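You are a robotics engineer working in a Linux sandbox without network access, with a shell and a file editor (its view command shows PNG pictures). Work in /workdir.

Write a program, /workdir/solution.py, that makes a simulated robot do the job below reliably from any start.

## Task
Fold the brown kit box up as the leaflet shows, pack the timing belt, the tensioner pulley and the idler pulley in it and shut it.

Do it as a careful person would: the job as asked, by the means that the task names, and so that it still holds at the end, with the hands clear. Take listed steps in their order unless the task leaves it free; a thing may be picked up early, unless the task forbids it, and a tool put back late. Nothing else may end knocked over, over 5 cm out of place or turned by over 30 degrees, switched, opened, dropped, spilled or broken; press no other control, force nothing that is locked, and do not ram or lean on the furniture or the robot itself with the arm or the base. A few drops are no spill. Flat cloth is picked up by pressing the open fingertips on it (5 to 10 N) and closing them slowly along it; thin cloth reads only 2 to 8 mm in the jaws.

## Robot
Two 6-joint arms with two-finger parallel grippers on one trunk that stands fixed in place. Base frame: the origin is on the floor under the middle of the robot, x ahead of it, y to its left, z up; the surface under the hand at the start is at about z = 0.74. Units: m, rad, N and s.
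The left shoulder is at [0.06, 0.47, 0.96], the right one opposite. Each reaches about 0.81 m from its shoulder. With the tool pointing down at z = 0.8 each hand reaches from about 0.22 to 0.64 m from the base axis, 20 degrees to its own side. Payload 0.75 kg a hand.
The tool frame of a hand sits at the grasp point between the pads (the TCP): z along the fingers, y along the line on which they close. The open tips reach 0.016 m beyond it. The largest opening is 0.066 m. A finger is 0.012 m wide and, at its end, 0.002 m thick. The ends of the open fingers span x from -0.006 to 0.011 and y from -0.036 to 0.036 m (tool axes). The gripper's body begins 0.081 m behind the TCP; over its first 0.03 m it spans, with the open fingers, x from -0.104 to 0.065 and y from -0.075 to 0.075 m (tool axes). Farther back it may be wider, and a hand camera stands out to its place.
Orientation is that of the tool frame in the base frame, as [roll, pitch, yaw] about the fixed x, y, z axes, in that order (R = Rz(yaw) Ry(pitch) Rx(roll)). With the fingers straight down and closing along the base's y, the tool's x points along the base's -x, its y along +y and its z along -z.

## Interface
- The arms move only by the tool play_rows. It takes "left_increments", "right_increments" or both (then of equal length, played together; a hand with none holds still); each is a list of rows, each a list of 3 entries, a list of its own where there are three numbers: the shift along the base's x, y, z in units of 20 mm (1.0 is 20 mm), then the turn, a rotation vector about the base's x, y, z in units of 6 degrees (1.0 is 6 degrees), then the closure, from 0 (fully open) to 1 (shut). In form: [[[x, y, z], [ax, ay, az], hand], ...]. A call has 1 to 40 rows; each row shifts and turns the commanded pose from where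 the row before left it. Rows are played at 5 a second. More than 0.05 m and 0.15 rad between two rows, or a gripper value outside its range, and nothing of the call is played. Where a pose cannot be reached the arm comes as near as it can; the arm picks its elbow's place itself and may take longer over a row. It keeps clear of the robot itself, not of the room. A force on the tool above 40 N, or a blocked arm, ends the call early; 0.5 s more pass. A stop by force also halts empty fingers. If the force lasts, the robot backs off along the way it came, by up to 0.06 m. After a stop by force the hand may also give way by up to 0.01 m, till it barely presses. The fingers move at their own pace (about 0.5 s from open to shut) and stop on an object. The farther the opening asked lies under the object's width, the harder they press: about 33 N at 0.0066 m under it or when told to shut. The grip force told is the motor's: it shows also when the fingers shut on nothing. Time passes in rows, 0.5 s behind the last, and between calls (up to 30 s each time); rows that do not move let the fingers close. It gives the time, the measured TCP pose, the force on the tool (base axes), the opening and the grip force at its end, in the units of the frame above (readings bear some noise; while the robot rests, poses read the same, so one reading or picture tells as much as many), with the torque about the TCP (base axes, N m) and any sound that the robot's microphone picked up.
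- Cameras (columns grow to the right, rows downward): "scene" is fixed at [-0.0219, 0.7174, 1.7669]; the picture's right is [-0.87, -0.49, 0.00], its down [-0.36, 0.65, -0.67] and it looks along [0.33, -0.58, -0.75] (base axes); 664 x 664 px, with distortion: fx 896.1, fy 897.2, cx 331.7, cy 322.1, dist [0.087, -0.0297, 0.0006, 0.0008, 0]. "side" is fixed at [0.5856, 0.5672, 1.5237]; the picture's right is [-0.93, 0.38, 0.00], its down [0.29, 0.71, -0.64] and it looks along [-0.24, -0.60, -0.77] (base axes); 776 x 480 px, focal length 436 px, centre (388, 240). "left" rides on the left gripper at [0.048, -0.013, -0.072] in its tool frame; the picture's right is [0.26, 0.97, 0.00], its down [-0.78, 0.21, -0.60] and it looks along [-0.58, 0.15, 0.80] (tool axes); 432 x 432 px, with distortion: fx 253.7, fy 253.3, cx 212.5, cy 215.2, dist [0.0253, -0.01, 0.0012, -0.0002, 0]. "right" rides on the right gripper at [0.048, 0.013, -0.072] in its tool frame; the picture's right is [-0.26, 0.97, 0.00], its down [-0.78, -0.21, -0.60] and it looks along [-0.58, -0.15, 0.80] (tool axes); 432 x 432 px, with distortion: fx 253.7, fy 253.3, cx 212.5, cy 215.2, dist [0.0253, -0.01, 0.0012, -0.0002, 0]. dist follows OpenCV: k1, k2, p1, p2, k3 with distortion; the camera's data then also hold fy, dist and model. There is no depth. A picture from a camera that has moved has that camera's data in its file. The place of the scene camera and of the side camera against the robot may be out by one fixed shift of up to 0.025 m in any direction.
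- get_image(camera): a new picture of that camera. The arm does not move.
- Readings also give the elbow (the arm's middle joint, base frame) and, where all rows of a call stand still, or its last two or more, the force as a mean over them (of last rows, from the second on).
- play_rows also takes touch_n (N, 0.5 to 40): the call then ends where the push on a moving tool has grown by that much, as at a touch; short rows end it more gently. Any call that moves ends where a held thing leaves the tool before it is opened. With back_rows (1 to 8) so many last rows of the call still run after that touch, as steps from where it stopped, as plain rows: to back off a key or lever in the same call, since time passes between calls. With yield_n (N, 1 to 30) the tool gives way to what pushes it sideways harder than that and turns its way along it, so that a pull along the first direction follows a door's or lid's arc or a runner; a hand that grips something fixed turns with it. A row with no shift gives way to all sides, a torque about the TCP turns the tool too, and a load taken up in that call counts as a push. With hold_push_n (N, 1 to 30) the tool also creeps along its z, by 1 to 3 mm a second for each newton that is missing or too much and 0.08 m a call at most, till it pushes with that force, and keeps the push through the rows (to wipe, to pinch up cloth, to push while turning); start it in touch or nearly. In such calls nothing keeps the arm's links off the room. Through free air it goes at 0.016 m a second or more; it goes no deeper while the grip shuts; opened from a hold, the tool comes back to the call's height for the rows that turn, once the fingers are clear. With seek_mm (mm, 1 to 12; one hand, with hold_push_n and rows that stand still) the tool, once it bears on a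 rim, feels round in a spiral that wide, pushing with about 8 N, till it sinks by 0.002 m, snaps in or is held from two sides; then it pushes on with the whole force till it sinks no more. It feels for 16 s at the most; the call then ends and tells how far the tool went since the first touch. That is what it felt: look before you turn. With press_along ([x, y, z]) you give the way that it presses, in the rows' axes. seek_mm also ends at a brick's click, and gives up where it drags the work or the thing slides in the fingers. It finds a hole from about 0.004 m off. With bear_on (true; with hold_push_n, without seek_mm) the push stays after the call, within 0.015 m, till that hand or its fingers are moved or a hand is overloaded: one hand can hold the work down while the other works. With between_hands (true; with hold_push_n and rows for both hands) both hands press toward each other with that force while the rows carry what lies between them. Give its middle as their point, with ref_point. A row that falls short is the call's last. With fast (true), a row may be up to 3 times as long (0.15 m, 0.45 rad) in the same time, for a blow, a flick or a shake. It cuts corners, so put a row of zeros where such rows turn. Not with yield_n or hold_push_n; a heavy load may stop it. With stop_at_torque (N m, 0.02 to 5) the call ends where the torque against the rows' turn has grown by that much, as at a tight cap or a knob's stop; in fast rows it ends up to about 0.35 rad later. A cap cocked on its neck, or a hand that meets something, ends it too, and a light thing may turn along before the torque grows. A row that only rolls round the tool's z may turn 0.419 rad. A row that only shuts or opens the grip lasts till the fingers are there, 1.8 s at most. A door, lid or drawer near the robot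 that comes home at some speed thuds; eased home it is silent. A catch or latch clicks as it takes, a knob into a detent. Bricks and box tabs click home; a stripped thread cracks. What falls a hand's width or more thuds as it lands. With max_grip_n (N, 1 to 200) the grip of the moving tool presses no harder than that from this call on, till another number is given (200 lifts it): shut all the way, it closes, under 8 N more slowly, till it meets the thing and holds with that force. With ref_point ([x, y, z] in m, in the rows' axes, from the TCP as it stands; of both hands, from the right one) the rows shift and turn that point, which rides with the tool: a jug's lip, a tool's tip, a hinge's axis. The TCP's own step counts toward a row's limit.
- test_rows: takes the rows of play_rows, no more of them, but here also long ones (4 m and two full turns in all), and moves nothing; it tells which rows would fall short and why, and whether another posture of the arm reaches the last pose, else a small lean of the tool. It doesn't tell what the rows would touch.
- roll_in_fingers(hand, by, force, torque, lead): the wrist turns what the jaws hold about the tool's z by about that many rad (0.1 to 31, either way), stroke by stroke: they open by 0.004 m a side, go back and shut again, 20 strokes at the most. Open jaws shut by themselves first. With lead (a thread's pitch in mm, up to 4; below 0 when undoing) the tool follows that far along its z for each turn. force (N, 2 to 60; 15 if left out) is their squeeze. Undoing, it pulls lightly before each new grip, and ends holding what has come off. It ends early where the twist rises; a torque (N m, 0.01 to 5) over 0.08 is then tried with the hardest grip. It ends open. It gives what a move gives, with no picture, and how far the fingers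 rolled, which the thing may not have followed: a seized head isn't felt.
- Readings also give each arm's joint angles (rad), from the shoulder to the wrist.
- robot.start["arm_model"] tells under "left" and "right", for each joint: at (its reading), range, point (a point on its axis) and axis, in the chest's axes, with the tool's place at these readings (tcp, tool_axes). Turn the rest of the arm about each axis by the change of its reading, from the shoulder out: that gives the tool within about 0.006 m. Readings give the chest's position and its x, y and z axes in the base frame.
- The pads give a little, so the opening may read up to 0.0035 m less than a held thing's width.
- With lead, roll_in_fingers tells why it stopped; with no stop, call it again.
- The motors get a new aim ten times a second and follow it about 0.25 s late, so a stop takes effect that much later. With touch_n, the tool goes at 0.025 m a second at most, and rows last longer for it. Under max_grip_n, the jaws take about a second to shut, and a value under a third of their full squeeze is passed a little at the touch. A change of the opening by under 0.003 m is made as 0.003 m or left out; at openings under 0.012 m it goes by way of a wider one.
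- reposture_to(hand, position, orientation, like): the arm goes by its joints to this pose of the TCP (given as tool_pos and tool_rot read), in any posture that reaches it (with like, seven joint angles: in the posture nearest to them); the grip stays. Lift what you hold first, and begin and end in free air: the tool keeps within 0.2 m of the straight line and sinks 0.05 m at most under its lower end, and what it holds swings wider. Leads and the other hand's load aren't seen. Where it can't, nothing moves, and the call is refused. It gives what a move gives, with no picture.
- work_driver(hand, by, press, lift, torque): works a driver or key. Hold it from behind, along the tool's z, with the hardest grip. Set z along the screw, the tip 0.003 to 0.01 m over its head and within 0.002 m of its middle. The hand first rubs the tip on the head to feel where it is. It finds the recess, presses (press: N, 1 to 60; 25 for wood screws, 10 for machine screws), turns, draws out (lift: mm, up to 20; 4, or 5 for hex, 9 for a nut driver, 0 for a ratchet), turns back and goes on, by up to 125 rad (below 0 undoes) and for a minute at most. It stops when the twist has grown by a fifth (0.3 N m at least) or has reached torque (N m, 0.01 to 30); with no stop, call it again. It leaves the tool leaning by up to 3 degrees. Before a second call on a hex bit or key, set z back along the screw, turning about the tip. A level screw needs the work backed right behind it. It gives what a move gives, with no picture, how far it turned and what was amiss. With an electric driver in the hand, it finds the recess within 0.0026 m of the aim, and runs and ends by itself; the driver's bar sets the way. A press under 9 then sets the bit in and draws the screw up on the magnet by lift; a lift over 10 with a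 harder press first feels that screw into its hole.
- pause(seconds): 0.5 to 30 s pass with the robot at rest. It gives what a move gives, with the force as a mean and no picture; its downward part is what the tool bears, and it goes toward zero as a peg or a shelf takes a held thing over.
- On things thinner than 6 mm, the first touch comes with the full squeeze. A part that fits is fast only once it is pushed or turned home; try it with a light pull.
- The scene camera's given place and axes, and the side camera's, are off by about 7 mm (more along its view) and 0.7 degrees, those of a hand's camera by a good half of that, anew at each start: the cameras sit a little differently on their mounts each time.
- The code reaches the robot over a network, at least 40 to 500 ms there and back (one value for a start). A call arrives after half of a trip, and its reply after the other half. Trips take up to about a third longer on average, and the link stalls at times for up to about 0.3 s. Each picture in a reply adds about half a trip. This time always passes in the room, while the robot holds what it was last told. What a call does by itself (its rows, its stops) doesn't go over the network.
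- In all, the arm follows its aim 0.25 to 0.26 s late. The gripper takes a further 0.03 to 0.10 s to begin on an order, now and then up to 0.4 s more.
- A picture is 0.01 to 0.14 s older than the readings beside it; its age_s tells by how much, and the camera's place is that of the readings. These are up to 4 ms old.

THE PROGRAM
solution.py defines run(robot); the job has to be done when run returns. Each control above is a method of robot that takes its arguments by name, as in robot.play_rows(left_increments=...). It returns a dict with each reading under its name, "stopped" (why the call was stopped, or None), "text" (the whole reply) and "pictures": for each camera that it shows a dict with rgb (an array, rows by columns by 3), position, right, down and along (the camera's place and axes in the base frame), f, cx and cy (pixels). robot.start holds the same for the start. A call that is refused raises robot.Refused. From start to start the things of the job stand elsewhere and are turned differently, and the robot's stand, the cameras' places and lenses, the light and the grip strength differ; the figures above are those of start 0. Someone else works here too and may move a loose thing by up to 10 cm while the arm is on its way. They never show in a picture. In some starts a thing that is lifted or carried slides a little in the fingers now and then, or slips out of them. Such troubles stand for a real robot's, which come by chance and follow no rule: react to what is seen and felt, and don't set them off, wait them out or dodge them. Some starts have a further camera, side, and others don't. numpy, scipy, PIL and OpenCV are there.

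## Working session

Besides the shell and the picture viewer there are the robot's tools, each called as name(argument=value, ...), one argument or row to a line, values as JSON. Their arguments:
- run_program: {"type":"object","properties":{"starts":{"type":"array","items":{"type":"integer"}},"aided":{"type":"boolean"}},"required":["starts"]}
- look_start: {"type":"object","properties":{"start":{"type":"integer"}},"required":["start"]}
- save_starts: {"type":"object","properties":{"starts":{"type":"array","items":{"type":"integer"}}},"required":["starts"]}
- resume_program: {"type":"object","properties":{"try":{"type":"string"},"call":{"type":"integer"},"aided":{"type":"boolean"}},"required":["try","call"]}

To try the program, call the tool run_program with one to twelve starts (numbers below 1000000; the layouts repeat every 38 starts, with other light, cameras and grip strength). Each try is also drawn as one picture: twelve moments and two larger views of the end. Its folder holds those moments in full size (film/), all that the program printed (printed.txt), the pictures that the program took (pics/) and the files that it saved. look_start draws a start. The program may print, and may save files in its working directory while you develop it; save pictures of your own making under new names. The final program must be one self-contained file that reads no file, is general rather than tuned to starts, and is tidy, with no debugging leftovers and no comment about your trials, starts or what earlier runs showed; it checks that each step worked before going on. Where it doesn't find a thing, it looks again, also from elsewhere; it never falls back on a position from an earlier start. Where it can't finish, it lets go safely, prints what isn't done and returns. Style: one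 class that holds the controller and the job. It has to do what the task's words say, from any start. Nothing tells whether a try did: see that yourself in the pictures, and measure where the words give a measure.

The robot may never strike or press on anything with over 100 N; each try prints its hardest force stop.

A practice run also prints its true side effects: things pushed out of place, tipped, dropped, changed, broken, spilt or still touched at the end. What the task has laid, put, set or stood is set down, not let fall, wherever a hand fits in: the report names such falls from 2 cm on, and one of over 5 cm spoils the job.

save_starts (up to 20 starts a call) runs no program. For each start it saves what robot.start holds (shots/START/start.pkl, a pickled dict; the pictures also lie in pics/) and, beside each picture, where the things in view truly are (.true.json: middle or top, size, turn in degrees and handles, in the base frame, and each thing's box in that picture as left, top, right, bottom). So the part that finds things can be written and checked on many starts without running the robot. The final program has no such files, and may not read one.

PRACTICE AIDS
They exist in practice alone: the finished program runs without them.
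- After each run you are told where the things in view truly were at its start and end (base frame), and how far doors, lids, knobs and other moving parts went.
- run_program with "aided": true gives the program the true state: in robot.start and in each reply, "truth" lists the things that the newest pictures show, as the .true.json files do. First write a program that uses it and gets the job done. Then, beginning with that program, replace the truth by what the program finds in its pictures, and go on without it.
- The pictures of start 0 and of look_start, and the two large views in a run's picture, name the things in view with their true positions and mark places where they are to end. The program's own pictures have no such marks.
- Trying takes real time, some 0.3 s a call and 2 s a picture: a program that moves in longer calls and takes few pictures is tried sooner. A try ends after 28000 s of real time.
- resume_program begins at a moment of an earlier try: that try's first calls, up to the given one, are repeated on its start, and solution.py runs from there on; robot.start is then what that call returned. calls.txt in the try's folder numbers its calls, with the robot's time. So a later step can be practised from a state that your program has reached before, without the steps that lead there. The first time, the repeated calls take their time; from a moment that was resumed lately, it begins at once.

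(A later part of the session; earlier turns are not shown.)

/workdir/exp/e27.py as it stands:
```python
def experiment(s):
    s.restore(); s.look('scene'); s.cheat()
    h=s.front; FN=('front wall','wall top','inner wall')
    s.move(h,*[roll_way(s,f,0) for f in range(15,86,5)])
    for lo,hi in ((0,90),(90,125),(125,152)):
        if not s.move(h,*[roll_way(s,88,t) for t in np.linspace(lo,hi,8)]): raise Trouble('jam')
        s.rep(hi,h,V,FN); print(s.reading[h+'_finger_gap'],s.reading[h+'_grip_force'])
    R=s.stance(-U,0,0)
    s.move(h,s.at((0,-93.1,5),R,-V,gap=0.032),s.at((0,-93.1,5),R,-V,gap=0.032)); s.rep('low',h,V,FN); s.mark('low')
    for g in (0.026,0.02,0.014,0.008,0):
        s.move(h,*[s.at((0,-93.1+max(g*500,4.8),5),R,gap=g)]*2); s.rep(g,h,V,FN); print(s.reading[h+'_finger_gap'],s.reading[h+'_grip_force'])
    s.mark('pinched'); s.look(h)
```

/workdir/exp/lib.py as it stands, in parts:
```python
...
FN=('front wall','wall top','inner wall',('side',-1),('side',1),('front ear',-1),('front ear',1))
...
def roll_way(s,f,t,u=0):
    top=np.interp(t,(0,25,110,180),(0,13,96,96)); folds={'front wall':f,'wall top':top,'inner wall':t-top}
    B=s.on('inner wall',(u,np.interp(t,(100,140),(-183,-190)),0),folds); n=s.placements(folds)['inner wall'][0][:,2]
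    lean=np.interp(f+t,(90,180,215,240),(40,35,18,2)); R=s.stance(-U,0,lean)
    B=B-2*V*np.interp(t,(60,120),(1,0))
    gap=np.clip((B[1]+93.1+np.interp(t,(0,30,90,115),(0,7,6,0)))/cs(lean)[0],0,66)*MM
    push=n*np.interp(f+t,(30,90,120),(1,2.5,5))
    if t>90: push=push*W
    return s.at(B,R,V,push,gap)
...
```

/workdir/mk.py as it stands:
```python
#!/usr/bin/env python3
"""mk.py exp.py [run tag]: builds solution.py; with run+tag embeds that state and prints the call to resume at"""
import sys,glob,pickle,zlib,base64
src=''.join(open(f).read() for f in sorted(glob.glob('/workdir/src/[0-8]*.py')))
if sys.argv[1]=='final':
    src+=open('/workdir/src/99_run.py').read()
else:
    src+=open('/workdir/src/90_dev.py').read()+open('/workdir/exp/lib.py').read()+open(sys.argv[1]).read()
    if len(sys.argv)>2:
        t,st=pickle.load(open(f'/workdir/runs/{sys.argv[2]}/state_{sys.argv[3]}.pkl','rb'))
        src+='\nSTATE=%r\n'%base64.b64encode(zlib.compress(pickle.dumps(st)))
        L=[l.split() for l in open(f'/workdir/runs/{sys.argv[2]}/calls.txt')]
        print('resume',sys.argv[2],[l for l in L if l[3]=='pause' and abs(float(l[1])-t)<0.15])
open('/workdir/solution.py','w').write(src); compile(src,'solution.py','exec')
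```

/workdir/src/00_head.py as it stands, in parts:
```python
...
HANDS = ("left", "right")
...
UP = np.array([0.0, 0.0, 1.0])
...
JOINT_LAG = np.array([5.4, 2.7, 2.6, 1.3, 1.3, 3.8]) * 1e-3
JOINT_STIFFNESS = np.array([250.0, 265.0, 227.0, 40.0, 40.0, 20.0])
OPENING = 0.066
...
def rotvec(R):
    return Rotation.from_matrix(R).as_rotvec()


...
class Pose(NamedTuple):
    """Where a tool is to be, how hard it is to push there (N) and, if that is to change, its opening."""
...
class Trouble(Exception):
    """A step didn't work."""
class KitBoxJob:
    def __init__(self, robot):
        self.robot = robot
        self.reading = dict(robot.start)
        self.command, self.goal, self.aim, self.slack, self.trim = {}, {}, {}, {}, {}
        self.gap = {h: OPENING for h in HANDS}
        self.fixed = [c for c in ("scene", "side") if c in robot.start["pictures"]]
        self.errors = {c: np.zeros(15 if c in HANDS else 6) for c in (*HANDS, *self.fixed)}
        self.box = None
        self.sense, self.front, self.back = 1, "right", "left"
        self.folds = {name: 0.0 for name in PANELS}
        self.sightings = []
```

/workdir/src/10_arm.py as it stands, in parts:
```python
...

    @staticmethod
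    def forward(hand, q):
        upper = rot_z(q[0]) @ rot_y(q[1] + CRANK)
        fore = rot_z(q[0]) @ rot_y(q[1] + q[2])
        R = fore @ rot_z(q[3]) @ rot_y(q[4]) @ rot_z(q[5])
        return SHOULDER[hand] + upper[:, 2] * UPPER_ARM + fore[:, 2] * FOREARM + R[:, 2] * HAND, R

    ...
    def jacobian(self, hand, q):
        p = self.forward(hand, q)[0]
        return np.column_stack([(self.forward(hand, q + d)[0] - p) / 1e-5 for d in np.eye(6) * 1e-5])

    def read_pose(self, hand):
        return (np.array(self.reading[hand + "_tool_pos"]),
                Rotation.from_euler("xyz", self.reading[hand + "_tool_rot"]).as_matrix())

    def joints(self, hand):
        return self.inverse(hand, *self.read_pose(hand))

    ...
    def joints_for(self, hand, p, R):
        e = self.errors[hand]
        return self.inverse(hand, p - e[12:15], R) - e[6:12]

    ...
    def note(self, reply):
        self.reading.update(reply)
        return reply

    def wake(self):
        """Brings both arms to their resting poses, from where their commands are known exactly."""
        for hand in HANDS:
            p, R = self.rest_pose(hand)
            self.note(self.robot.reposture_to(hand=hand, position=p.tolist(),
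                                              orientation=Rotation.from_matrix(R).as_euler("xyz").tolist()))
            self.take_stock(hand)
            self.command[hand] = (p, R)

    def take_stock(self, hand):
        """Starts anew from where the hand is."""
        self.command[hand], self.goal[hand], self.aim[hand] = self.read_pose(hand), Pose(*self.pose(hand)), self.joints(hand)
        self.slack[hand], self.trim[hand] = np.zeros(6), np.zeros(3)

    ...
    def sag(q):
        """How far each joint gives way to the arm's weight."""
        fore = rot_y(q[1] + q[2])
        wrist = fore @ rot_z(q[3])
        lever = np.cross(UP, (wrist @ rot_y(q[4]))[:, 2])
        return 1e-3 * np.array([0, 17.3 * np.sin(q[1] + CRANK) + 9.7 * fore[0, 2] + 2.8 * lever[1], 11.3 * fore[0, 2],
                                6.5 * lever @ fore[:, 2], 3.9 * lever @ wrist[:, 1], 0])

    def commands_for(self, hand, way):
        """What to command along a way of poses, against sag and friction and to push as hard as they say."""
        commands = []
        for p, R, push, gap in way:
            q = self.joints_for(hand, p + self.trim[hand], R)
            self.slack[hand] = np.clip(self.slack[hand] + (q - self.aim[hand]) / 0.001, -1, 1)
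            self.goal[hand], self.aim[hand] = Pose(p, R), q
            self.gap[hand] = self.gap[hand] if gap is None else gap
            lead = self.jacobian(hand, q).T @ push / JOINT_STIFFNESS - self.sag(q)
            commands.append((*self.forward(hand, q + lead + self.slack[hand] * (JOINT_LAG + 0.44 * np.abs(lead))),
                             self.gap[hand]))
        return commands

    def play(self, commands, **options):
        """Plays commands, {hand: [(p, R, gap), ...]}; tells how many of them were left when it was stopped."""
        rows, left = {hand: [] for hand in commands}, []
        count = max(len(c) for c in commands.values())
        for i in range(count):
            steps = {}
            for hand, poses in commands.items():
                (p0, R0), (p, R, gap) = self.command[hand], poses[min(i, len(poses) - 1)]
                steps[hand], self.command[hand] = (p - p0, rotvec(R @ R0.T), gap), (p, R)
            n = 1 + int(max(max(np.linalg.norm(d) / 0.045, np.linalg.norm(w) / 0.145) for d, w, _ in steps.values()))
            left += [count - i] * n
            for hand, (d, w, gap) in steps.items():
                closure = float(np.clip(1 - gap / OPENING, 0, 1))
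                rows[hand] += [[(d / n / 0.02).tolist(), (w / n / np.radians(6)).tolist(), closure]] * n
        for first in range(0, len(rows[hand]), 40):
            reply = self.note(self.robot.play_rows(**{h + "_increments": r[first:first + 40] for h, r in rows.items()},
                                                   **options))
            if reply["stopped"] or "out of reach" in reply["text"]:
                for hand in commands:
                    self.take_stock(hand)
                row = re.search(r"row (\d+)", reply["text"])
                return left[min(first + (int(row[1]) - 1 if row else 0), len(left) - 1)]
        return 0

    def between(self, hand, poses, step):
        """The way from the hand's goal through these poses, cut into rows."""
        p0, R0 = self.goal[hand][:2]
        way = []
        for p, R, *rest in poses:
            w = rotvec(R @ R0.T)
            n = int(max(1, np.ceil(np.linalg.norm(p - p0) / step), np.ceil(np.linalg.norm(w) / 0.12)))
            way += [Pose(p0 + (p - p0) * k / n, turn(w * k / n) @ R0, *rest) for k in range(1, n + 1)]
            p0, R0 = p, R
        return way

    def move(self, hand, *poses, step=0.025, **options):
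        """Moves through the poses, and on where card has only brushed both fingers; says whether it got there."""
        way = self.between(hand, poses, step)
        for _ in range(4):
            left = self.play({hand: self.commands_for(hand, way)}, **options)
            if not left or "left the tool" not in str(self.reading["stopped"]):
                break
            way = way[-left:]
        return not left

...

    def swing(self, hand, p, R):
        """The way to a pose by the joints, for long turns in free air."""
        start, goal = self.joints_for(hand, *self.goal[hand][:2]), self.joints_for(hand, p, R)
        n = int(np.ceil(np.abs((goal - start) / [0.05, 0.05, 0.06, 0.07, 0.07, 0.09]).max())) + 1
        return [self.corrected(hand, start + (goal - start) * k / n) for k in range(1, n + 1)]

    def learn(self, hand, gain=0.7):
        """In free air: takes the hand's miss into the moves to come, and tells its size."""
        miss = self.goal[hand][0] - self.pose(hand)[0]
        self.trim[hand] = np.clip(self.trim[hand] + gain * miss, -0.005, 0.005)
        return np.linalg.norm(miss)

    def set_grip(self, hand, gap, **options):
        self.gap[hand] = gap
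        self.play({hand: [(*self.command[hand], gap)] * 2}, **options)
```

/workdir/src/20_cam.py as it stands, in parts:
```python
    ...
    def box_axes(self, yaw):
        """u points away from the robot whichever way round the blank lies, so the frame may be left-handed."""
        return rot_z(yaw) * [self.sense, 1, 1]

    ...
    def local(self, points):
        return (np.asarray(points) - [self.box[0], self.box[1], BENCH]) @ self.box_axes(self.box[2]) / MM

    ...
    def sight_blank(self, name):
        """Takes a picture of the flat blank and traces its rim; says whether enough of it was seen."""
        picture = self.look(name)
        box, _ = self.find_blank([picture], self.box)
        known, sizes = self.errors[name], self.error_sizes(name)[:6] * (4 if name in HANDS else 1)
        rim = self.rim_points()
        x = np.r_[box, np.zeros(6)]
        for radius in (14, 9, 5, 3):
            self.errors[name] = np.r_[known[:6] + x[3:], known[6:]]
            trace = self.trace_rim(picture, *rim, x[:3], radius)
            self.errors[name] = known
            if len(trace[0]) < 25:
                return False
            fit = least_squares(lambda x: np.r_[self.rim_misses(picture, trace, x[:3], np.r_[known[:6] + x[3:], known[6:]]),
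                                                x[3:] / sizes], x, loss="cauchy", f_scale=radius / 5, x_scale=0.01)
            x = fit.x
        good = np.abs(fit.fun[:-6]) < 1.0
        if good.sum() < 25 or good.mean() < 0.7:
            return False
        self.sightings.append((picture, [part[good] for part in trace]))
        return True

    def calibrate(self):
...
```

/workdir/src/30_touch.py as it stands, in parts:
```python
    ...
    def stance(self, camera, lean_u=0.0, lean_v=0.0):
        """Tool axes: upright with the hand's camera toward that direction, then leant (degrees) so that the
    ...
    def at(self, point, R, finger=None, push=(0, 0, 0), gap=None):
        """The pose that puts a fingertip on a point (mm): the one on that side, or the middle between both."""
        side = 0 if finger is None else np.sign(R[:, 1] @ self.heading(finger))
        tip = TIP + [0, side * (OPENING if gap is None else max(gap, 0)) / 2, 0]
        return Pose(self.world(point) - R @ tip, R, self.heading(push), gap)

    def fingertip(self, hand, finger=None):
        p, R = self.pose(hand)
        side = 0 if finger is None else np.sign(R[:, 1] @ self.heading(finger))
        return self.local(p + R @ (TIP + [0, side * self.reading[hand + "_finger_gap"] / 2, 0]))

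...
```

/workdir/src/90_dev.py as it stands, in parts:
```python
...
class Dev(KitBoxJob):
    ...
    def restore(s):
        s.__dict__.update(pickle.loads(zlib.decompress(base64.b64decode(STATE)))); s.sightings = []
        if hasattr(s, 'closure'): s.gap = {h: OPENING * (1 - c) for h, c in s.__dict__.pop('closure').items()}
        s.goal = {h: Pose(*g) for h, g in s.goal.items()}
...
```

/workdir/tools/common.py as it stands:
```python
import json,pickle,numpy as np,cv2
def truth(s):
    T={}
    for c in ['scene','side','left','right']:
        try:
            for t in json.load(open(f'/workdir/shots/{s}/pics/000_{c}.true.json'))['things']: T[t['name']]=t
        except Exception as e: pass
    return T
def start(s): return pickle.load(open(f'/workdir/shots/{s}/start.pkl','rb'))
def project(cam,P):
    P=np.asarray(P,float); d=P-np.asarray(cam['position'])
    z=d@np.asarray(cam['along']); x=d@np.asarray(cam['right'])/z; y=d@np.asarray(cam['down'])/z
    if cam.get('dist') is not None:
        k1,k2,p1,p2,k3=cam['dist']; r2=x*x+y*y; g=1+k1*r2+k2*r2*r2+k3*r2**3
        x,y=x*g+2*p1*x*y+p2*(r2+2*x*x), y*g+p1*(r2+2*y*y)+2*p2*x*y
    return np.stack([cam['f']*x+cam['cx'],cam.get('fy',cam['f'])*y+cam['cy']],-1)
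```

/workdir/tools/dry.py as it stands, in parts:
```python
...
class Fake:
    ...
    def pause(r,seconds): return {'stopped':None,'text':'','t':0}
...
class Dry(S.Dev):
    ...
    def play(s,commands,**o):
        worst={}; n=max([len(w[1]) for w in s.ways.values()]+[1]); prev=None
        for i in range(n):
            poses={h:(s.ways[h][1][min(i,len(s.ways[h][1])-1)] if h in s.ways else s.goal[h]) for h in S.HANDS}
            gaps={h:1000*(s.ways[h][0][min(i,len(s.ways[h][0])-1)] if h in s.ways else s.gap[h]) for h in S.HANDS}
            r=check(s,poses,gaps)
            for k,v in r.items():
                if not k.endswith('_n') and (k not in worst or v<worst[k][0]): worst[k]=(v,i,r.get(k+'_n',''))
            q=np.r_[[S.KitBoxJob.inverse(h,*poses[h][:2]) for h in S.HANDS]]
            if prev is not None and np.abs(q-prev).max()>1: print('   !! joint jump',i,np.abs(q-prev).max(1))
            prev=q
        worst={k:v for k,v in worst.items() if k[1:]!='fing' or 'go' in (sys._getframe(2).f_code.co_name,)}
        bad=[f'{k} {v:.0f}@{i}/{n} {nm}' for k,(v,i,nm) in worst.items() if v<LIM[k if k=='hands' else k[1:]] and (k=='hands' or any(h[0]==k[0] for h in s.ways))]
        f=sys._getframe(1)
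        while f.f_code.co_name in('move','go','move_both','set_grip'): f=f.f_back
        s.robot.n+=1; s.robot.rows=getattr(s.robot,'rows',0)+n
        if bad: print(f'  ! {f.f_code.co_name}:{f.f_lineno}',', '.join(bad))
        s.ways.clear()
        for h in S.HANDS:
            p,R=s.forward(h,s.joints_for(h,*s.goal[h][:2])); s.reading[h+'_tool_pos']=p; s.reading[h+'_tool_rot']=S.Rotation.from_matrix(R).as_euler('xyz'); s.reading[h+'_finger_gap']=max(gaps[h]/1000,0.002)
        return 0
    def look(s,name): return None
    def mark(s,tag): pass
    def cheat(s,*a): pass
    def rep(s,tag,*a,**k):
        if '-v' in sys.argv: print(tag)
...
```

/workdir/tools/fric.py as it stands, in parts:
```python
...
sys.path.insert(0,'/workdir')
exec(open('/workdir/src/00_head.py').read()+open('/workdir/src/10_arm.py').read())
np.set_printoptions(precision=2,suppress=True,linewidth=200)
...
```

```bash
cd /workdir; ls runs/039_start1/film; tail -16 runs/039_start1/calls.txt; cat > /tmp/a.py <<'E'
import sys; sys.path.insert(0,'/workdir/tools'); sys.path.insert(0,'/workdir')
from dry import *
s=Dry(Fake(1)); s.restore()
for f,t in [(80,0),(85,0)]+[(88,t) for t in np.linspace(0,152,13)]:
    P=S.roll_way(s,f,t); R=P.R
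    print(f,round(t),[s.local(P.p+R@(S.TIP+[0,k*P.gap/2,0])) for k in (1,-1)],round(P.gap*1000),P.push@s.box_axes(s.box[2]))
E
python3 /tmp/a.py
```

```text
00_402s.png
01_402s.png
02_402s.png
03_403s.png
04_403s.png
05_403s.png
06_403s.png
07_403s.png
08_403s.png
09_424s.png
10_424s.png
11_424s.png
152 402.0 s play_rows
153 403.2 s pause
154 403.4 s get_image
155 407.4 s play_rows
156 409.7 s play_rows
157 412.0 s play_rows
158 414.3 s play_rows
159 415.4 s play_rows
160 416.5 s pause
161 417.6 s play_rows
162 418.6 s play_rows
163 419.7 s play_rows
164 420.8 s play_rows
165 422.0 s play_rows
166 423.2 s pause
167 423.4 s get_image
80 0 [array([   0. , -110.9,   91.3]), array([   0. , -110.9,   91.3])] 0 [-0.   2.2  0.4]
85 0 [array([   0. , -103.1,   92.4]), array([   0. , -103.1,   92.4])] 0 [-0.   2.4  0.2]
88 0 [array([ -0. , -98.3,  92.8]), array([ -0. , -98.3,  92.8])] 0 [0.  2.4 0.1]
88 13 [array([  0. , -89.4,  92.5]), array([  0. , -96.1,  87. ])] 9 [-0.   3.3 -0.6]
88 25 [array([ -0. , -80.8,  90.3]), array([  0. , -99. ,  75.7])] 23 [-0.   4.1 -1.8]
88 38 [array([  0. , -72.2,  86.2]), array([   0. , -100. ,   64.5])] 35 [ 0.   4.  -2.9]
88 51 [array([  0. , -64.8,  80.3]), array([  0. , -99.8,  53.6])] 44 [-0.   3.3 -3.8]
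88 63 [array([  0. , -58.7,  72.8]), array([ -0. , -99.5,  42.5])] 51 [-0.   2.4 -4.4]
88 76 [array([  0. , -54. ,  64.3]), array([  0. , -99.3,  31.5])] 56 [-0.   1.4 -4.8]
88 89 [array([  0. , -51.4,  55. ]), array([  0. , -99.1,  21.4])] 58 [ 0.   0.3 -5. ]
88 101 [array([  0. , -50.5,  45.5]), array([  0. , -96.4,  18.5])] 53 [ 0.   0.  -4.9]
88 114 [array([ -0. , -49.9,  35.7]), array([  0. , -93.3,  16.1])] 48 [ 0.   0.  -4.6]
88 127 [array([  0. , -51.7,  26.7]), array([  0. , -93.1,  13.1])] 44 [ 0.   0.  -4.1]
88 139 [array([ -0., -56.,  18.]), array([ -0. , -93.1,  11.4])] 38 [ 0.   0.  -3.4]
88 152 [array([ -0. , -63.4,  11.9]), array([ -0. , -93.1,  10.9])] 30 [ 0.   0.  -2.5]
```

```bash
cd /workdir; python3 - <<'E'
s=open('exp/lib.py').read()
s=s.replace("    push=n*np.interp(f+t","    if t<90: gap=max(gap,np.interp(f,(42,88),(0,0.05)))\n    push=n*np.interp(f+t")
s=s.replace("np.interp(t,(100,140),(-183,-190))","np.interp(f+t,(40,80,188,228),(-182,-178,-180,-190))")
open('exp/lib.py','w').write(s)
E
sed -i 's/np.linspace(lo,hi,8)/np.arange(lo,hi+1,9)/; s/((0,90),(90,125),(125,152))/((0,90),(99,126),(134,152))/' exp/e27.py
./mk.py exp/e27.py 036_start1 lifted; python3 tools/dry.py | grep '!'
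```

```text
resume 036_start1 [['153', '403.2', 's', 'pause']]
```

resume_program(
  try="036_start1",
  call=153,
  aided=true,
)

```text
start 1: the program ran to its end; ended at 427 s after 16 calls; force stops 0; side effects: kit box is still touched; kit box front is still touched; kit box inner is still touched; picture: runs/040_start1/film.png
truly, at the start (base frame, m): brown kit box middle [0.435, -0.091, 0.741], turned -3.0 degrees; timing belt middle [0.381, 0.353, 0.751], turned -1.0 degrees; brown kit box inside top [0.435, -0.089, 0.743], turned -3.0 degrees; tensioner pulley middle [0.606, -0.284, 0.751], turned -124.0 degrees; idler pulley middle [0.423, -0.333, 0.751], turned -152.0 degrees; brown kit box left front ear middle [0.308, -0.201, 0.741], turned to -0.0 degrees (shut 90.0, open 0.0); brown kit box wall top middle [0.427, -0.234, 0.741], turned to -0.0 degrees (shut 90.0, open 0.0); brown kit box front wall middle [0.428, -0.207, 0.741], turned to -0.0 degrees (shut 90.0, open 0.0); brown kit box inner wall middle [0.425, -0.261, 0.741], turned to 0.0 degrees (shut 90.0, open 0.0); brown kit box left side middle [0.315, -0.084, 0.741], turned to 0.0 degrees (shut 90.0, open 0.0); brown kit box left back ear middle [0.322, 0.031, 0.741], turned to 0.0 degrees (shut 90.0, open 0.0); brown kit box right front ear middle [0.549, -0.216, 0.741], turned to -0.0 degrees (shut 90.0, open 0.0); brown kit box left lid wing middle [0.339, 0.145, 0.741], turned to 0.0 degrees (shut 90.0, open 0.0); brown kit box right side middle [0.556, -0.098, 0.741], turned to 0.0 degrees (shut 90.0, open 0.0); brown kit box back wall middle [0.442, 0.024, 0.741], turned to -0.0 degrees (shut 90.0, open 0.0); brown kit box lid middle [0.449, 0.135, 0.741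], turned to 0.0 degrees (shut 90.0, open 0.0)
truly, at the end (base frame, m): brown kit box middle [0.44, -0.078, 0.743], turned -8.0 degrees; timing belt middle [0.381, 0.353, 0.751], turned -1.0 degrees; brown kit box inside top [0.44, -0.076, 0.744], turned -8.0 degrees; tensioner pulley middle [0.606, -0.284, 0.751], turned -124.0 degrees; idler pulley middle [0.423, -0.333, 0.751], turned -152.0 degrees; brown kit box inner wall middle [0.429, -0.157, 0.77], turned to 89.0 degrees (shut 90.0, open 0.0); brown kit box front wall middle [0.427, -0.169, 0.768], turned to 88.7 degrees (shut 90.0, open 0.0); brown kit box wall top middle [0.428, -0.166, 0.793], turned to 78.9 degrees (shut 90.0, open 0.0); brown kit box back wall middle [0.455, 0.037, 0.741], turned to 0.9 degrees (shut 90.0, open 0.0); brown kit box right back ear middle [0.521, 0.002, 0.765], turned to 85.8 degrees (shut 90.0, open 0.0); brown kit box right front ear middle [0.495, -0.174, 0.768], turned to 89.5 degrees (shut 90.0, open 0.0); brown kit box left front ear middle [0.361, -0.156, 0.768], turned to 89.6 degrees (shut 90.0, open 0.0); brown kit box left back ear middle [0.383, 0.026, 0.765], turned to 75.9 degrees (shut 90.0, open 0.0); brown kit box right side middle [0.535, -0.091, 0.767], turned to 90.3 degrees (shut 90.0, open 0.0); brown kit box left side middle [0.344, -0.065, 0.767], turned to 90.4 degrees (shut 90.0, open 0.0); brown kit box lid middle [0.47, 0.146, 0.741], turned to -0.0 degrees (shut 90.0, open 0.0)
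truly, parts that move: brown kit box left front ear turns from 90 (shut) to 0 (open) degrees: -0 at the start, -0 to 93.7 on the way, 89.6 at the end; brown kit box wall top turns from 90 (shut) to 0 (open) degrees: -0 at the start, -0 to 97.6 on the way, 78.9 at the end; brown kit box front wall turns from 90 (shut) to 0 (open) degrees: -0 at the start, -0 to 90.6 on the way, 88.7 at the end; brown kit box inner wall turns from 90 (shut) to 0 (open) degrees: 0 at the start, 0 to 89 on the way, 89 at the end; brown kit box left side turns from 90 (shut) to 0 (open) degrees: 0 at the start, 0 to 90.4 on the way, 90.4 at the end; brown kit box left back ear turns from 90 (shut) to 0 (open) degrees: 0 at the start, 0 to 76 on the way, 75.9 at the end; brown kit box right front ear turns from 90 (shut) to 0 (open) degrees: -0 at the start, -0 to 98.1 on the way, 89.5 at the end; brown kit box left lid wing turns from 90 (shut) to 0 (open) degrees: 0 at the start, 0 to 0 on the way, 0 at the end
90: tip [  2.3 -55.5  54. ] e[ 2.1 -0.7  0.4] F [-2.5 -1.9  6.5] box [0. 0. 1.] 1 t0 | 90.6 71.8 13.5
0.0536 1.5
126: tip [  0.6 -52.3  28.1] e[ 0.7 -0.1  0.4] F [-2.5 -2.7  4.7] box [0. 0. 1.] 1 t0 | 90.4 96.7 25.8
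0.0435 0.7
   >> stopped in row 3 (right hand): the held thing left the tool; the commanded pose is now the measured one
152: tip [  1.1 -63.3  14.7] e[1.  0.1 2.8] F [-4.  -6.1  0.3] box [1. 0. 2.] 2 t0 | 90.3 97.4 51.3
0.0296 3.9
low: tip [  5.4 -57.6  15.2] e[5.1 3.7 9.9] F [-4.4 -5.8  1.3] box [4. 5. 2.] 2 t0 | 90.1 97.3 48.9
   >> stopped in row 2 (right hand): the held thing left the tool; the commanded pose is now the measured one
0.026: tip [  5.2 -61.6  15.1] e[4.9 5.4 9.9] F [2.8 3.4 4.2] box [4. 7. 1.] 1 t0 | 89.8 97.6 56.2
0.0255 2.8
0.02: tip [  4.3 -65.   15.1] e[4.1 6.8 9.8] F [ 2.3  5.5 -2.2] box [4. 7. 2.] 1 t0 | 88.7 96.8 62.1
0.0217 11.2
0.014: tip [  4.2 -68.3  17.8] e[ 3.9  8.3 12.5] F [ 4.   5.6 -1.4] box [4. 7. 3.] 1 t1 | 88.6 85.6 78.5
0.018 30.8
0.008: tip [  4.1 -69.7  17.6] e[ 3.9  9.7 12.3] F [ 2.7  4.1 -1.1] box [4. 7. 3.] 1 t1 | 88.6 81.6 84.8
0.0168 33.4
0: tip [  4.2 -70.2  17.7] e[ 3.9  9.5 12.4] F [ 3.1  5.2 -1.3] box [4. 7. 3.] 1 t1 | 88.7 80.6 86.3
0.0162 32.9
```

```bash
cd /workdir; cat > /tmp/a.py <<'E'
import sys,pickle,glob; sys.path.insert(0,'/workdir/tools'); sys.path.insert(0,'/workdir')
from dry import *
s=Dry(Fake(1))
def est(h):
    q=s.joints(h); p,R=s.forward(h,q)
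    Jw=np.column_stack([S.rotvec(s.forward(h,q+d)[1]@R.T)/1e-5 for d in np.eye(6)*1e-5])
    tau=s.jacobian(h,q).T@s.reading[h+'_contact_force']+Jw.T@s.reading[h+'_ft_torque']
    return s.forward(h,q-s.sag(q)-tau/S.JOINT_STIFFNESS)
for r in ('032','035','040'):
  for p,t,st,rd in pickle.load(open(f'runs/{r}_start1/pics.pkl','rb')):
    s.reading=rd
    print(r,rd['t'],*[f"{(est(h)[0]-st['command'][h][0])*1e3} {np.degrees(S.rotvec(est(h)[1]@st['command'][h][1].T))} F{np.array(rd[h+'_contact_force'])}" for h in S.HANDS])
E
python3 /tmp/a.py
```

```text
032 323.6 [-0.2 -0.9 -1. ] [ 0.1  1.  -0.1] F[ 3.2 -0.5 -0.5] [-3.1  2.9 -1.4] [0.2 1.6 0.2] F[ 4.5 -0.5 -0.1]
032 338.2 [-0.2 -0.1 -5.2] [0.1 0.2 0. ] F[ 0.  0. -4.] [ 3.8 -4.   0.7] [-0.4 -0.4 -0.8] F[-2.4 -0.9  2.9]
032 338.2 [-0.2 -0.1 -5.2] [0.1 0.2 0. ] F[ 0.  0. -4.] [ 3.8 -4.   0.7] [-0.4 -0.4 -0.8] F[-2.4 -0.9  2.9]
032 369.0 [3.2 5.6 6.8] [ 0.7  0.4 -0.5] F[ 2.9 -2.5 18.9] [ 4.2 -1.3  3.9] [ 0.5 -0.9 -0.5] F[-2.7 -3.2 11. ]
032 369.0 [3.2 5.6 6.8] [ 0.7  0.4 -0.5] F[ 2.9 -2.5 18.9] [ 4.2 -1.3  3.9] [ 0.5 -0.9 -0.5] F[-2.7 -3.2 11. ]
032 373.1 [-0.5  4.4  2.8] [ 0.8  0.6 -0.6] F[ 2.2  2.  22.8] [10.8  1.1  7.1] [ 1.4 -1.8 -0.7] F[-5.5 -5.8  9.7]
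032 373.1 [-0.5  4.4  2.8] [ 0.8  0.6 -0.6] F[ 2.2  2.  22.8] [10.8  1.1  7.1] [ 1.4 -1.8 -0.7] F[-5.5 -5.8  9.7]
032 378.9 [0.6 7.  1.8] [ 1.1  0.8 -0.6] F[ 2.1 -0.2 22.5] [-2.8 -1.  -5. ] [0.  0.3 0.5] F[ 0.3  0.2 -2.9]
032 378.9 [0.6 7.  1.8] [ 1.1  0.8 -0.6] F[ 2.1 -0.2 22.5] [-2.8 -1.  -5. ] [0.  0.3 0.5] F[ 0.3  0.2 -2.9]
035 224.3 [ 5.8 -2.3  9.2] [-0.8 -1.4  0.9] F[-5.9  5.6 12.4] [-5.8  1.4 -2.9] [0.1 1.2 0.4] F[ 2.2  0.2 -2.9]
035 299.4 [-2.7 -1.3 -1.2] [-0.1  1.4 -0.4] F[3.9 0.  0.7] [-1.6 -1.8  0.8] [-0.4  1.1  0. ] F[2.8 0.8 0. ]
035 355.9 [-1.1  0.6 -1. ] [-0.1  1.3 -0. ] F[ 3.6 -0.5  0.5] [-2.  -1.  -0.5] [0.3 1.4 0.2] F[ 4.1 -0.2 -0.3]
040 403.2 [2.2 5.2 4.9] [ 0.3  0.4 -0.1] F[ 0.1  1.5 20.4] [ 1.1 -0.3  3.3] [-0.1 -0.3  0. ] F[-0.8 -0.7  0.3]
040 426.9 [22.  -9.7 48.2] [-4.5 -3.2  1.4] F[-0.6 -0.3  0.4] [-3.2  1.5  4.4] [-0.4  0.9  0.4] F[ 3.3  4.2 -0.9]
```

```bash
cd /workdir; python3 - <<'E'
s=open('src/10_arm.py').read()
a=s.index("    def take_stock"); b=s.index("    @staticmethod\n    def rest_pose")
s=s[:a]+s[b:]
s=s.replace('''            self.take_stock(hand)
            self.command[hand] = (p, R)
''','''            self.command[hand], self.goal[hand], self.aim[hand] = (p, R), Pose(*self.pose(hand)), self.joints(hand)
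            self.slack[hand], self.trim[hand] = np.zeros(6), np.zeros(3)
''')
a=s.index("    def commands_for"); b=s.index("    def between")
s=s[:a]+'''    def command_for(self, hand, pose):
        """What to command for a pose, against sag and friction and to push as hard as it says."""
        q = self.joints_for(hand, pose.p + self.trim[hand], pose.R)
        self.slack[hand] = np.clip(self.slack[hand] + (q - self.aim[hand]) / 0.001, -1, 1)
        self.goal[hand], self.aim[hand] = pose._replace(gap=None), q
        self.gap[hand] = self.gap[hand] if pose.gap is None else pose.gap
        lead = self.jacobian(hand, q).T @ pose.push / JOINT_STIFFNESS - self.sag(q)
        return self.forward(hand, q + lead + self.slack[hand] * (JOINT_LAG + 0.44 * np.abs(lead)))

    def rows_for(self, ways):
        """The rows for ways of poses, {hand: [Pose, ...]}, and for each row the index of the pose it leads to."""
        rows, index = {hand: [] for hand in ways}, []
        for i in range(max(map(len, ways.values()))):
            steps = {}
            for hand, way in ways.items():
                (p0, R0), (p, R) = self.command[hand], self.command_for(hand, way[min(i, len(way) - 1)])
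                steps[hand], self.command[hand] = (p - p0, rotvec(R @ R0.T)), (p, R)
            n = 1 + int(max(max(np.linalg.norm(d) / 0.045, np.linalg.norm(w) / 0.145) for d, w in steps.values()))
            index += [i] * n
            for hand, (d, w) in steps.items():
                closure = float(np.clip(1 - self.gap[hand] / OPENING, 0, 1))
                rows[hand] += [[(d / n / 0.02).tolist(), (w / n / np.radians(6)).tolist(), closure]] * n
        return rows, index

    def play(self, ways, retries=3, **options):
        """Plays ways of poses, and goes on where card has only brushed both fingers; says whether it got there."""
        before = {hand: (self.read_pose(hand), self.goal[hand]) for hand in HANDS}
        ways = {hand: [pose._replace(gap=self.gap[hand]) if pose.gap is None and i == 0 else pose
                       for i, pose in enumerate(way)] for hand, way in ways.items()}
        rows, index = self.rows_for(ways)
        for first in range(0, len(index), 40):
            reply = self.note(self.robot.play_rows(**{h + "_increments": r[first:first + 40] for h, r in rows.items()},
                                                   **options))
            if reply["stopped"] or "out of reach" in reply["text"]:
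                break
        else:
            return True
        row = re.search(r"row (\\d+)", reply["text"])
        done = index[min(first + (int(row[1]) - 1 if row else 0), len(index) - 1)]
        brushed = "left the tool" in str(reply["stopped"])
        for hand, (rested, goal) in before.items():
            if hand in ways:
                passed = ([goal] * 2 + ways[hand])[min(done, len(ways[hand]) + 1)]
                self.command[hand] = self.forward(hand, self.joints_for(hand, *passed[:2])) if brushed else self.read_pose(hand)
                self.goal[hand] = Pose(*self.pose(hand))
                self.unsure.add(hand)
            elif reply["stopped"]:
                self.command[hand] = rested
        rest = {hand: way[min(done, len(way) - 1):] for hand, way in ways.items()}
        return brushed and retries > 0 and self.play({**{h: [self.goal[h]] for h in HANDS}, **rest}, retries - 1, **options)

'''+s[b:]
a=s.index("    def move(self"); b=s.index("    def swing")
s=s[:a]+'''    def move(self, hand, *poses, step=0.025, **options):
        return self.play({hand: self.between(hand, poses, step)}, **options)

    def move_both(self, step=0.025, **ways):
        return self.play({hand: self.between(hand, way, step) for hand, way in ways.items()})

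'''+s[b:]
a=s.index("    def learn(self")
s=s[:a]+'''    def learn(self, hand, gain=0.7):
        """In free air: takes the hand's miss into the moves to come, and tells its size."""
        p, R = self.pose(hand)
        miss = self.goal[hand].p - p
        if hand in self.unsure:
            self.command[hand] = self.command[hand][0] - miss, R @ self.goal[hand].R.T @ self.command[hand][1]
            self.unsure.remove(hand)
        else:
            self.trim[hand] = np.clip(self.trim[hand] + gain * miss, -0.005, 0.005)
        return np.linalg.norm(miss)

    def set_grip(self, hand, gap, **options):
        return self.play({hand: [self.goal[hand]._replace(gap=gap)] * 2}, **options)
'''
open('src/10_arm.py','w').write(s)
s=open('src/00_head.py').read().replace("        self.gap = {h: OPENING for h in HANDS}\n","        self.gap, self.unsure = {h: OPENING for h in HANDS}, set()\n"); open('src/00_head.py','w').write(s)
s=open('tools/dry.py').read()
a=s.index("    ways={}"); b=s.index("        worst={}; n=")
s=s[:a]+'''    def play(s,ways,retries=0,**o):
        s.ways={}
        for hand,way in ways.items():
            g=s.gap[hand]; G=[]
            for w in way: g=g if w.gap is None else w.gap; G.append(g)
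            s.ways[hand]=(G,list(way))
        s.rows_for(ways)
'''+s[b:].replace("        return 0\n    def look","        return True\n    def look")
open('tools/dry.py','w').write(s)
E
cat > exp/e27.py <<'E'
def experiment(s):
    s.restore(); s.look('scene'); s.cheat(); s.goal[s.back]=s.goal[s.back]._replace(push=-20*UP)
    h=s.front; FN=('front wall','wall top','inner wall')
    s.move(h,*[roll_way(s,f,0) for f in range(15,86,5)])
    for lo,hi in ((0,126),(134,152)):
        if not s.move(h,*[roll_way(s,88,t) for t in np.arange(lo,hi+1,9)]): raise Trouble('jam')
        s.rep(hi,h,V,FN); print(s.reading[h+'_finger_gap'],s.reading[h+'_grip_force'],s.reading[s.back+'_contact_force'])
    R=s.stance(-U,0,0)
    s.move(h,s.at((0,-93.1,6),R,-V,gap=0.03),s.at((0,-93.1,4),R,-V,-2*W,gap=0.03)); s.rep('low',h,V,FN); s.mark('low')
    for g in (0.024,0.018,0.012,0):
        s.move(h,*[s.at((0,-93.1+max(g*500,4.8),4),R,gap=g)]*2); s.rep(g,h,V,FN); print(s.reading[h+'_finger_gap'],s.reading[h+'_grip_force'])
    s.note(s.robot.pause(seconds=4)); s.rep('wait',h,V,FN); print(s.reading[h+'_finger_gap'],s.reading[h+'_grip_force'])
    s.mark('pinched'); s.look(h)
E
./mk.py exp/e27.py 036_start1 lifted; python3 tools/dry.py | grep '!'
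```

```text
resume 036_start1 [['153', '403.2', 's', 'pause']]
```

resume_program(
  try="036_start1",
  call=153,
  aided=true,
)

```text
start 1: the program ran to its end; ended at 428 s after 14 calls; force stops 0; side effects: kit box is still touched; kit box front is still touched; kit box inner is still touched; picture: runs/041_start1/film.png
truly, at the start (base frame, m): brown kit box middle [0.435, -0.091, 0.741], turned -3.0 degrees; timing belt middle [0.381, 0.353, 0.751], turned -1.0 degrees; brown kit box inside top [0.435, -0.089, 0.743], turned -3.0 degrees; tensioner pulley middle [0.606, -0.284, 0.751], turned -124.0 degrees; idler pulley middle [0.423, -0.333, 0.751], turned -152.0 degrees; brown kit box left front ear middle [0.308, -0.201, 0.741], turned to -0.0 degrees (shut 90.0, open 0.0); brown kit box wall top middle [0.427, -0.234, 0.741], turned to -0.0 degrees (shut 90.0, open 0.0); brown kit box front wall middle [0.428, -0.207, 0.741], turned to -0.0 degrees (shut 90.0, open 0.0); brown kit box inner wall middle [0.425, -0.261, 0.741], turned to 0.0 degrees (shut 90.0, open 0.0); brown kit box left side middle [0.315, -0.084, 0.741], turned to 0.0 degrees (shut 90.0, open 0.0); brown kit box left back ear middle [0.322, 0.031, 0.741], turned to 0.0 degrees (shut 90.0, open 0.0); brown kit box right front ear middle [0.549, -0.216, 0.741], turned to -0.0 degrees (shut 90.0, open 0.0); brown kit box left lid wing middle [0.339, 0.145, 0.741], turned to 0.0 degrees (shut 90.0, open 0.0); brown kit box right side middle [0.556, -0.098, 0.741], turned to 0.0 degrees (shut 90.0, open 0.0); brown kit box back wall middle [0.442, 0.024, 0.741], turned to -0.0 degrees (shut 90.0, open 0.0); brown kit box lid middle [0.449, 0.135, 0.741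], turned to 0.0 degrees (shut 90.0, open 0.0)
truly, at the end (base frame, m): brown kit box middle [0.44, -0.081, 0.742], turned -6.0 degrees; timing belt middle [0.381, 0.353, 0.751], turned -1.0 degrees; brown kit box inside top [0.44, -0.079, 0.743], turned -6.0 degrees; tensioner pulley middle [0.606, -0.284, 0.751], turned -124.0 degrees; idler pulley middle [0.423, -0.333, 0.751], turned -152.0 degrees; brown kit box inner wall middle [0.431, -0.165, 0.769], turned to 111.0 degrees (shut 90.0, open 0.0); brown kit box front wall middle [0.43, -0.172, 0.766], turned to 90.5 degrees (shut 90.0, open 0.0); brown kit box wall top middle [0.43, -0.168, 0.791], turned to 69.0 degrees (shut 90.0, open 0.0); brown kit box back wall middle [0.452, 0.034, 0.741], turned to 0.2 degrees (shut 90.0, open 0.0); brown kit box right back ear middle [0.518, 0.001, 0.765], turned to 85.8 degrees (shut 90.0, open 0.0); brown kit box right front ear middle [0.497, -0.176, 0.766], turned to 90.0 degrees (shut 90.0, open 0.0); brown kit box left front ear middle [0.364, -0.162, 0.766], turned to 90.0 degrees (shut 90.0, open 0.0); brown kit box left back ear middle [0.38, 0.021, 0.765], turned to 75.9 degrees (shut 90.0, open 0.0); brown kit box right side middle [0.535, -0.091, 0.766], turned to 90.4 degrees (shut 90.0, open 0.0); brown kit box left side middle [0.344, -0.071, 0.766], turned to 90.3 degrees (shut 90.0, open 0.0); brown kit box lid middle [0.463, 0.144, 0.741], turned to -0.0 degrees (shut 90.0, open 0.0)
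truly, parts that move: brown kit box left front ear turns from 90 (shut) to 0 (open) degrees: -0 at the start, -0 to 92.3 on the way, 90 at the end; brown kit box wall top turns from 90 (shut) to 0 (open) degrees: -0 at the start, -0 to 98.3 on the way, 69 at the end; brown kit box front wall turns from 90 (shut) to 0 (open) degrees: -0 at the start, -0 to 90.6 on the way, 90.5 at the end; brown kit box inner wall turns from 90 (shut) to 0 (open) degrees: 0 at the start, 0 to 111 on the way, 111 at the end; brown kit box left side turns from 90 (shut) to 0 (open) degrees: 0 at the start, 0 to 90.4 on the way, 90.3 at the end; brown kit box left back ear turns from 90 (shut) to 0 (open) degrees: 0 at the start, 0 to 76 on the way, 75.9 at the end; brown kit box right front ear turns from 90 (shut) to 0 (open) degrees: -0 at the start, -0 to 92.9 on the way, 90 at the end; brown kit box left lid wing turns from 90 (shut) to 0 (open) degrees: 0 at the start, 0 to 0 on the way, 0 at the end
126: tip [  2.  -52.5  29.7] e[ 2.  -0.1  1.8] F [-3.2 -3.9  7.8] box [0. 0. 1.] 1 t0 | 90.6 98.3 21.7
0.0429 1.2 [0.5, 1.5, 21.7]
   >> stopped in row 3 (right hand): the held thing left the tool; the commanded pose is now the measured one
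152: tip [  4.4 -65.5  12.2] e[4.4 1.4 2.8] F [-7.1 -9.6  3.2] box [1. 1. 1.] 2 t0 | 90.5 98.1 54.8
0.029 4.1 [1.5, 0.7, 11.9]
low: tip [  7.3 -65.5   9.5] e[7.1 1.1 8. ] F [ -8.4 -11.8   8.2] box [2. 1. 1.] 2 t0 | 90.5 98.1 57.5
0.024: tip [  8.3 -67.7  10.5] e[8.1 3.5 8.7] F [2.3 2.2 1.5] box [3. 2. 1.] 3 t0 | 90.6 89.8 69.3
0.0261 13.7
0.018: tip [ 10.  -73.6  11.7] e[9.7 3.8 9.3] F [ 0.5 -0.8  1.5] box [4. 3. 1.] 3 t0 | 90.6 74.0 94.2
0.0194 10.6
0.012: tip [ 10.9 -79.7  12.8] e[10.5  3.8  9.7] F [2.3 1.7 2. ] box [4. 4. 1.] 3 t0 | 90.5 68.6 109.5
0.013 4.3
0: tip [ 11.  -81.2  13.3] e[10.7  4.7 10. ] F [-1.2 -3.7  1.8] box [4. 4. 2.] 3 t0 | 90.5 69.0 111.0
0.0107 30.2
wait: tip [ 11.1 -80.8  13.6] e[10.7  5.  10.3] F [-1.8 -3.7  1.6] box [4. 4. 2.] 3 t0 | 90.5 69.0 111.0
0.0107 30.1
```

```bash
cd /workdir; python3 - <<'E'
s=open('src/10_arm.py').read()
s=s.replace("        before = {hand: (self.read_pose(hand), self.goal[hand]) for hand in HANDS}\n","")
a=s.index("        for hand, (rested, goal) in before.items():"); b=s.index("        rest = {hand: way[min(done")
s=s[:a]+'''        for hand in HANDS if reply["stopped"] else ways:
            self.aim[hand] = self.joints(hand)
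            self.command[hand] = self.forward(hand, self.aim[hand] - self.sag(self.aim[hand]))
            self.unsure.add(hand)
        for hand in ways:
            self.goal[hand] = Pose(*self.pose(hand))
'''+s[b:]
open('src/10_arm.py','w').write(s)
E
cat > exp/e28.py <<'E'
def experiment(s):
    s.restore(); s.look('scene'); s.cheat()
    h=s.front; FN=('front wall','wall top','inner wall'); R=s.stance(-U,0,0)
    for hand in HANDS: q=s.joints(hand); s.command[hand]=s.command[hand][0]+(np.array([0.010,0.003,0.010]) if hand==h else [0,0,0.01]),s.command[hand][1]
    c=s.fingertip(h); s.move(h,s.at(c,R)); s.rep('here',h,V,FN)
    for F in (8,16,24,32):
        c=s.fingertip(h); s.move(h,*[s.at(c,R,push=-F*W)]*3); s.rep(F,h,V,FN); print(s.reading[h+'_finger_gap'],s.reading.get('sound'))
    s.mark('pushed'); s.look(h)
    s.move(h,s.at(s.fingertip(h),R))
    s.set_grip(h,0.02); s.rep('open',h,V,FN)
E
./mk.py exp/e28.py 041_start1 pinched
```

```text
resume 041_start1 [['166', '428.0', 's', 'pause']]
```

resume_program(
  try="041_start1",
  call=166,
  aided=true,
)

```text
start 1: the program ran to its end; ended at 438 s after 10 calls; force stops 0; side effects: kit box is still touched; picture: runs/042_start1/film.png
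truly, at the start (base frame, m): brown kit box middle [0.435, -0.091, 0.741], turned -3.0 degrees; timing belt middle [0.381, 0.353, 0.751], turned -1.0 degrees; brown kit box inside top [0.435, -0.089, 0.743], turned -3.0 degrees; tensioner pulley middle [0.606, -0.284, 0.751], turned -124.0 degrees; idler pulley middle [0.423, -0.333, 0.751], turned -152.0 degrees; brown kit box left front ear middle [0.308, -0.201, 0.741], turned to -0.0 degrees (shut 90.0, open 0.0); brown kit box wall top middle [0.427, -0.234, 0.741], turned to -0.0 degrees (shut 90.0, open 0.0); brown kit box front wall middle [0.428, -0.207, 0.741], turned to -0.0 degrees (shut 90.0, open 0.0); brown kit box inner wall middle [0.425, -0.261, 0.741], turned to 0.0 degrees (shut 90.0, open 0.0); brown kit box left side middle [0.315, -0.084, 0.741], turned to 0.0 degrees (shut 90.0, open 0.0); brown kit box left back ear middle [0.322, 0.031, 0.741], turned to 0.0 degrees (shut 90.0, open 0.0); brown kit box right front ear middle [0.549, -0.216, 0.741], turned to -0.0 degrees (shut 90.0, open 0.0); brown kit box left lid wing middle [0.339, 0.145, 0.741], turned to 0.0 degrees (shut 90.0, open 0.0); brown kit box right side middle [0.556, -0.098, 0.741], turned to 0.0 degrees (shut 90.0, open 0.0); brown kit box back wall middle [0.442, 0.024, 0.741], turned to -0.0 degrees (shut 90.0, open 0.0); brown kit box lid middle [0.449, 0.135, 0.741], turned to 0.0 degrees (shut 90.0, open 0.0)
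truly, at the end (base frame, m): brown kit box middle [0.44, -0.081, 0.741], turned -6.0 degrees; timing belt middle [0.381, 0.353, 0.751], turned -1.0 degrees; brown kit box inside top [0.44, -0.079, 0.743], turned -6.0 degrees; tensioner pulley middle [0.606, -0.284, 0.751], turned -124.0 degrees; idler pulley middle [0.423, -0.333, 0.751], turned -152.0 degrees; brown kit box inner wall middle [0.432, -0.165, 0.767], turned to 99.8 degrees (shut 90.0, open 0.0); brown kit box front wall middle [0.431, -0.172, 0.766], turned to 89.5 degrees (shut 90.0, open 0.0); brown kit box wall top middle [0.431, -0.169, 0.79], turned to 79.1 degrees (shut 90.0, open 0.0); brown kit box back wall middle [0.452, 0.034, 0.741], turned to 0.0 degrees (shut 90.0, open 0.0); brown kit box right back ear middle [0.518, 0.002, 0.765], turned to 85.8 degrees (shut 90.0, open 0.0); brown kit box right front ear middle [0.498, -0.176, 0.765], turned to 89.6 degrees (shut 90.0, open 0.0); brown kit box left front ear middle [0.365, -0.162, 0.765], turned to 89.6 degrees (shut 90.0, open 0.0); brown kit box left back ear middle [0.38, 0.02, 0.765], turned to 75.9 degrees (shut 90.0, open 0.0); brown kit box right side middle [0.536, -0.091, 0.766], turned to 90.7 degrees (shut 90.0, open 0.0); brown kit box left side middle [0.344, -0.071, 0.766], turned to 90.6 degrees (shut 90.0, open 0.0); brown kit box lid middle [0.463, 0.144, 0.742], turned to -0.0 degrees (shut 90.0, open 0.0)
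truly, parts that move: brown kit box left front ear turns from 90 (shut) to 0 (open) degrees: -0 at the start, -0 to 92.3 on the way, 89.6 at the end; brown kit box wall top turns from 90 (shut) to 0 (open) degrees: -0 at the start, -0 to 98.3 on the way, 79.1 at the end; brown kit box front wall turns from 90 (shut) to 0 (open) degrees: -0 at the start, -0 to 90.6 on the way, 89.5 at the end; brown kit box inner wall turns from 90 (shut) to 0 (open) degrees: 0 at the start, 0 to 111 on the way, 99.8 at the end; brown kit box left side turns from 90 (shut) to 0 (open) degrees: 0 at the start, 0 to 90.6 on the way, 90.6 at the end; brown kit box left back ear turns from 90 (shut) to 0 (open) degrees: 0 at the start, 0 to 76 on the way, 75.9 at the end; brown kit box right front ear turns from 90 (shut) to 0 (open) degrees: -0 at the start, -0 to 92.9 on the way, 89.6 at the end; brown kit box left lid wing turns from 90 (shut) to 0 (open) degrees: 0 at the start, 0 to 0 on the way, 0 at the end
here: tip [  4.2 -84.6  13.5] e[ 0.6  2.9 -0.3] F [-4.5 -4.2  4.4] box [0. 0. 2.] 1 t0 | 90.5 69.1 110.9
8: tip [  4.2 -84.9  13. ] e[-0.3  2.4 -0.7] F [-2.6 -3.6 11.3] box [0. 0. 1.] 1 t0 | 90.5 69.3 110.7
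0.0104 None
16: tip [  4.3 -84.9  12.9] e[-0.2  2.7 -0.3] F [ 0.7 -0.3 18.7] box [0. 0. 1.] 1 t0 | 90.5 69.5 110.6
0.0104 None
24: tip [  4.4 -84.9  12.6] e[-0.2  2.7 -0.5] F [ 0.8  0.2 28. ] box [0. 0. 1.] 1 t0 | 90.5 70.3 109.8
0.0104 None
32: tip [  4.6 -85.   11.5] e[-0.1  2.6 -1.3] F [-1.3 -1.9 35.1] box [0. 0. 1.] 1 t0 | 90.5 76.7 103.7
0.0104 None
   >> heard: click, click
open: tip [  4.4 -80.9   7.4] e[-0.4  1.9 -3.1] F [-2.5 -3.2  1.4] box [0. 0. 1.] 1 t0 | 89.5 79.1 99.8
```

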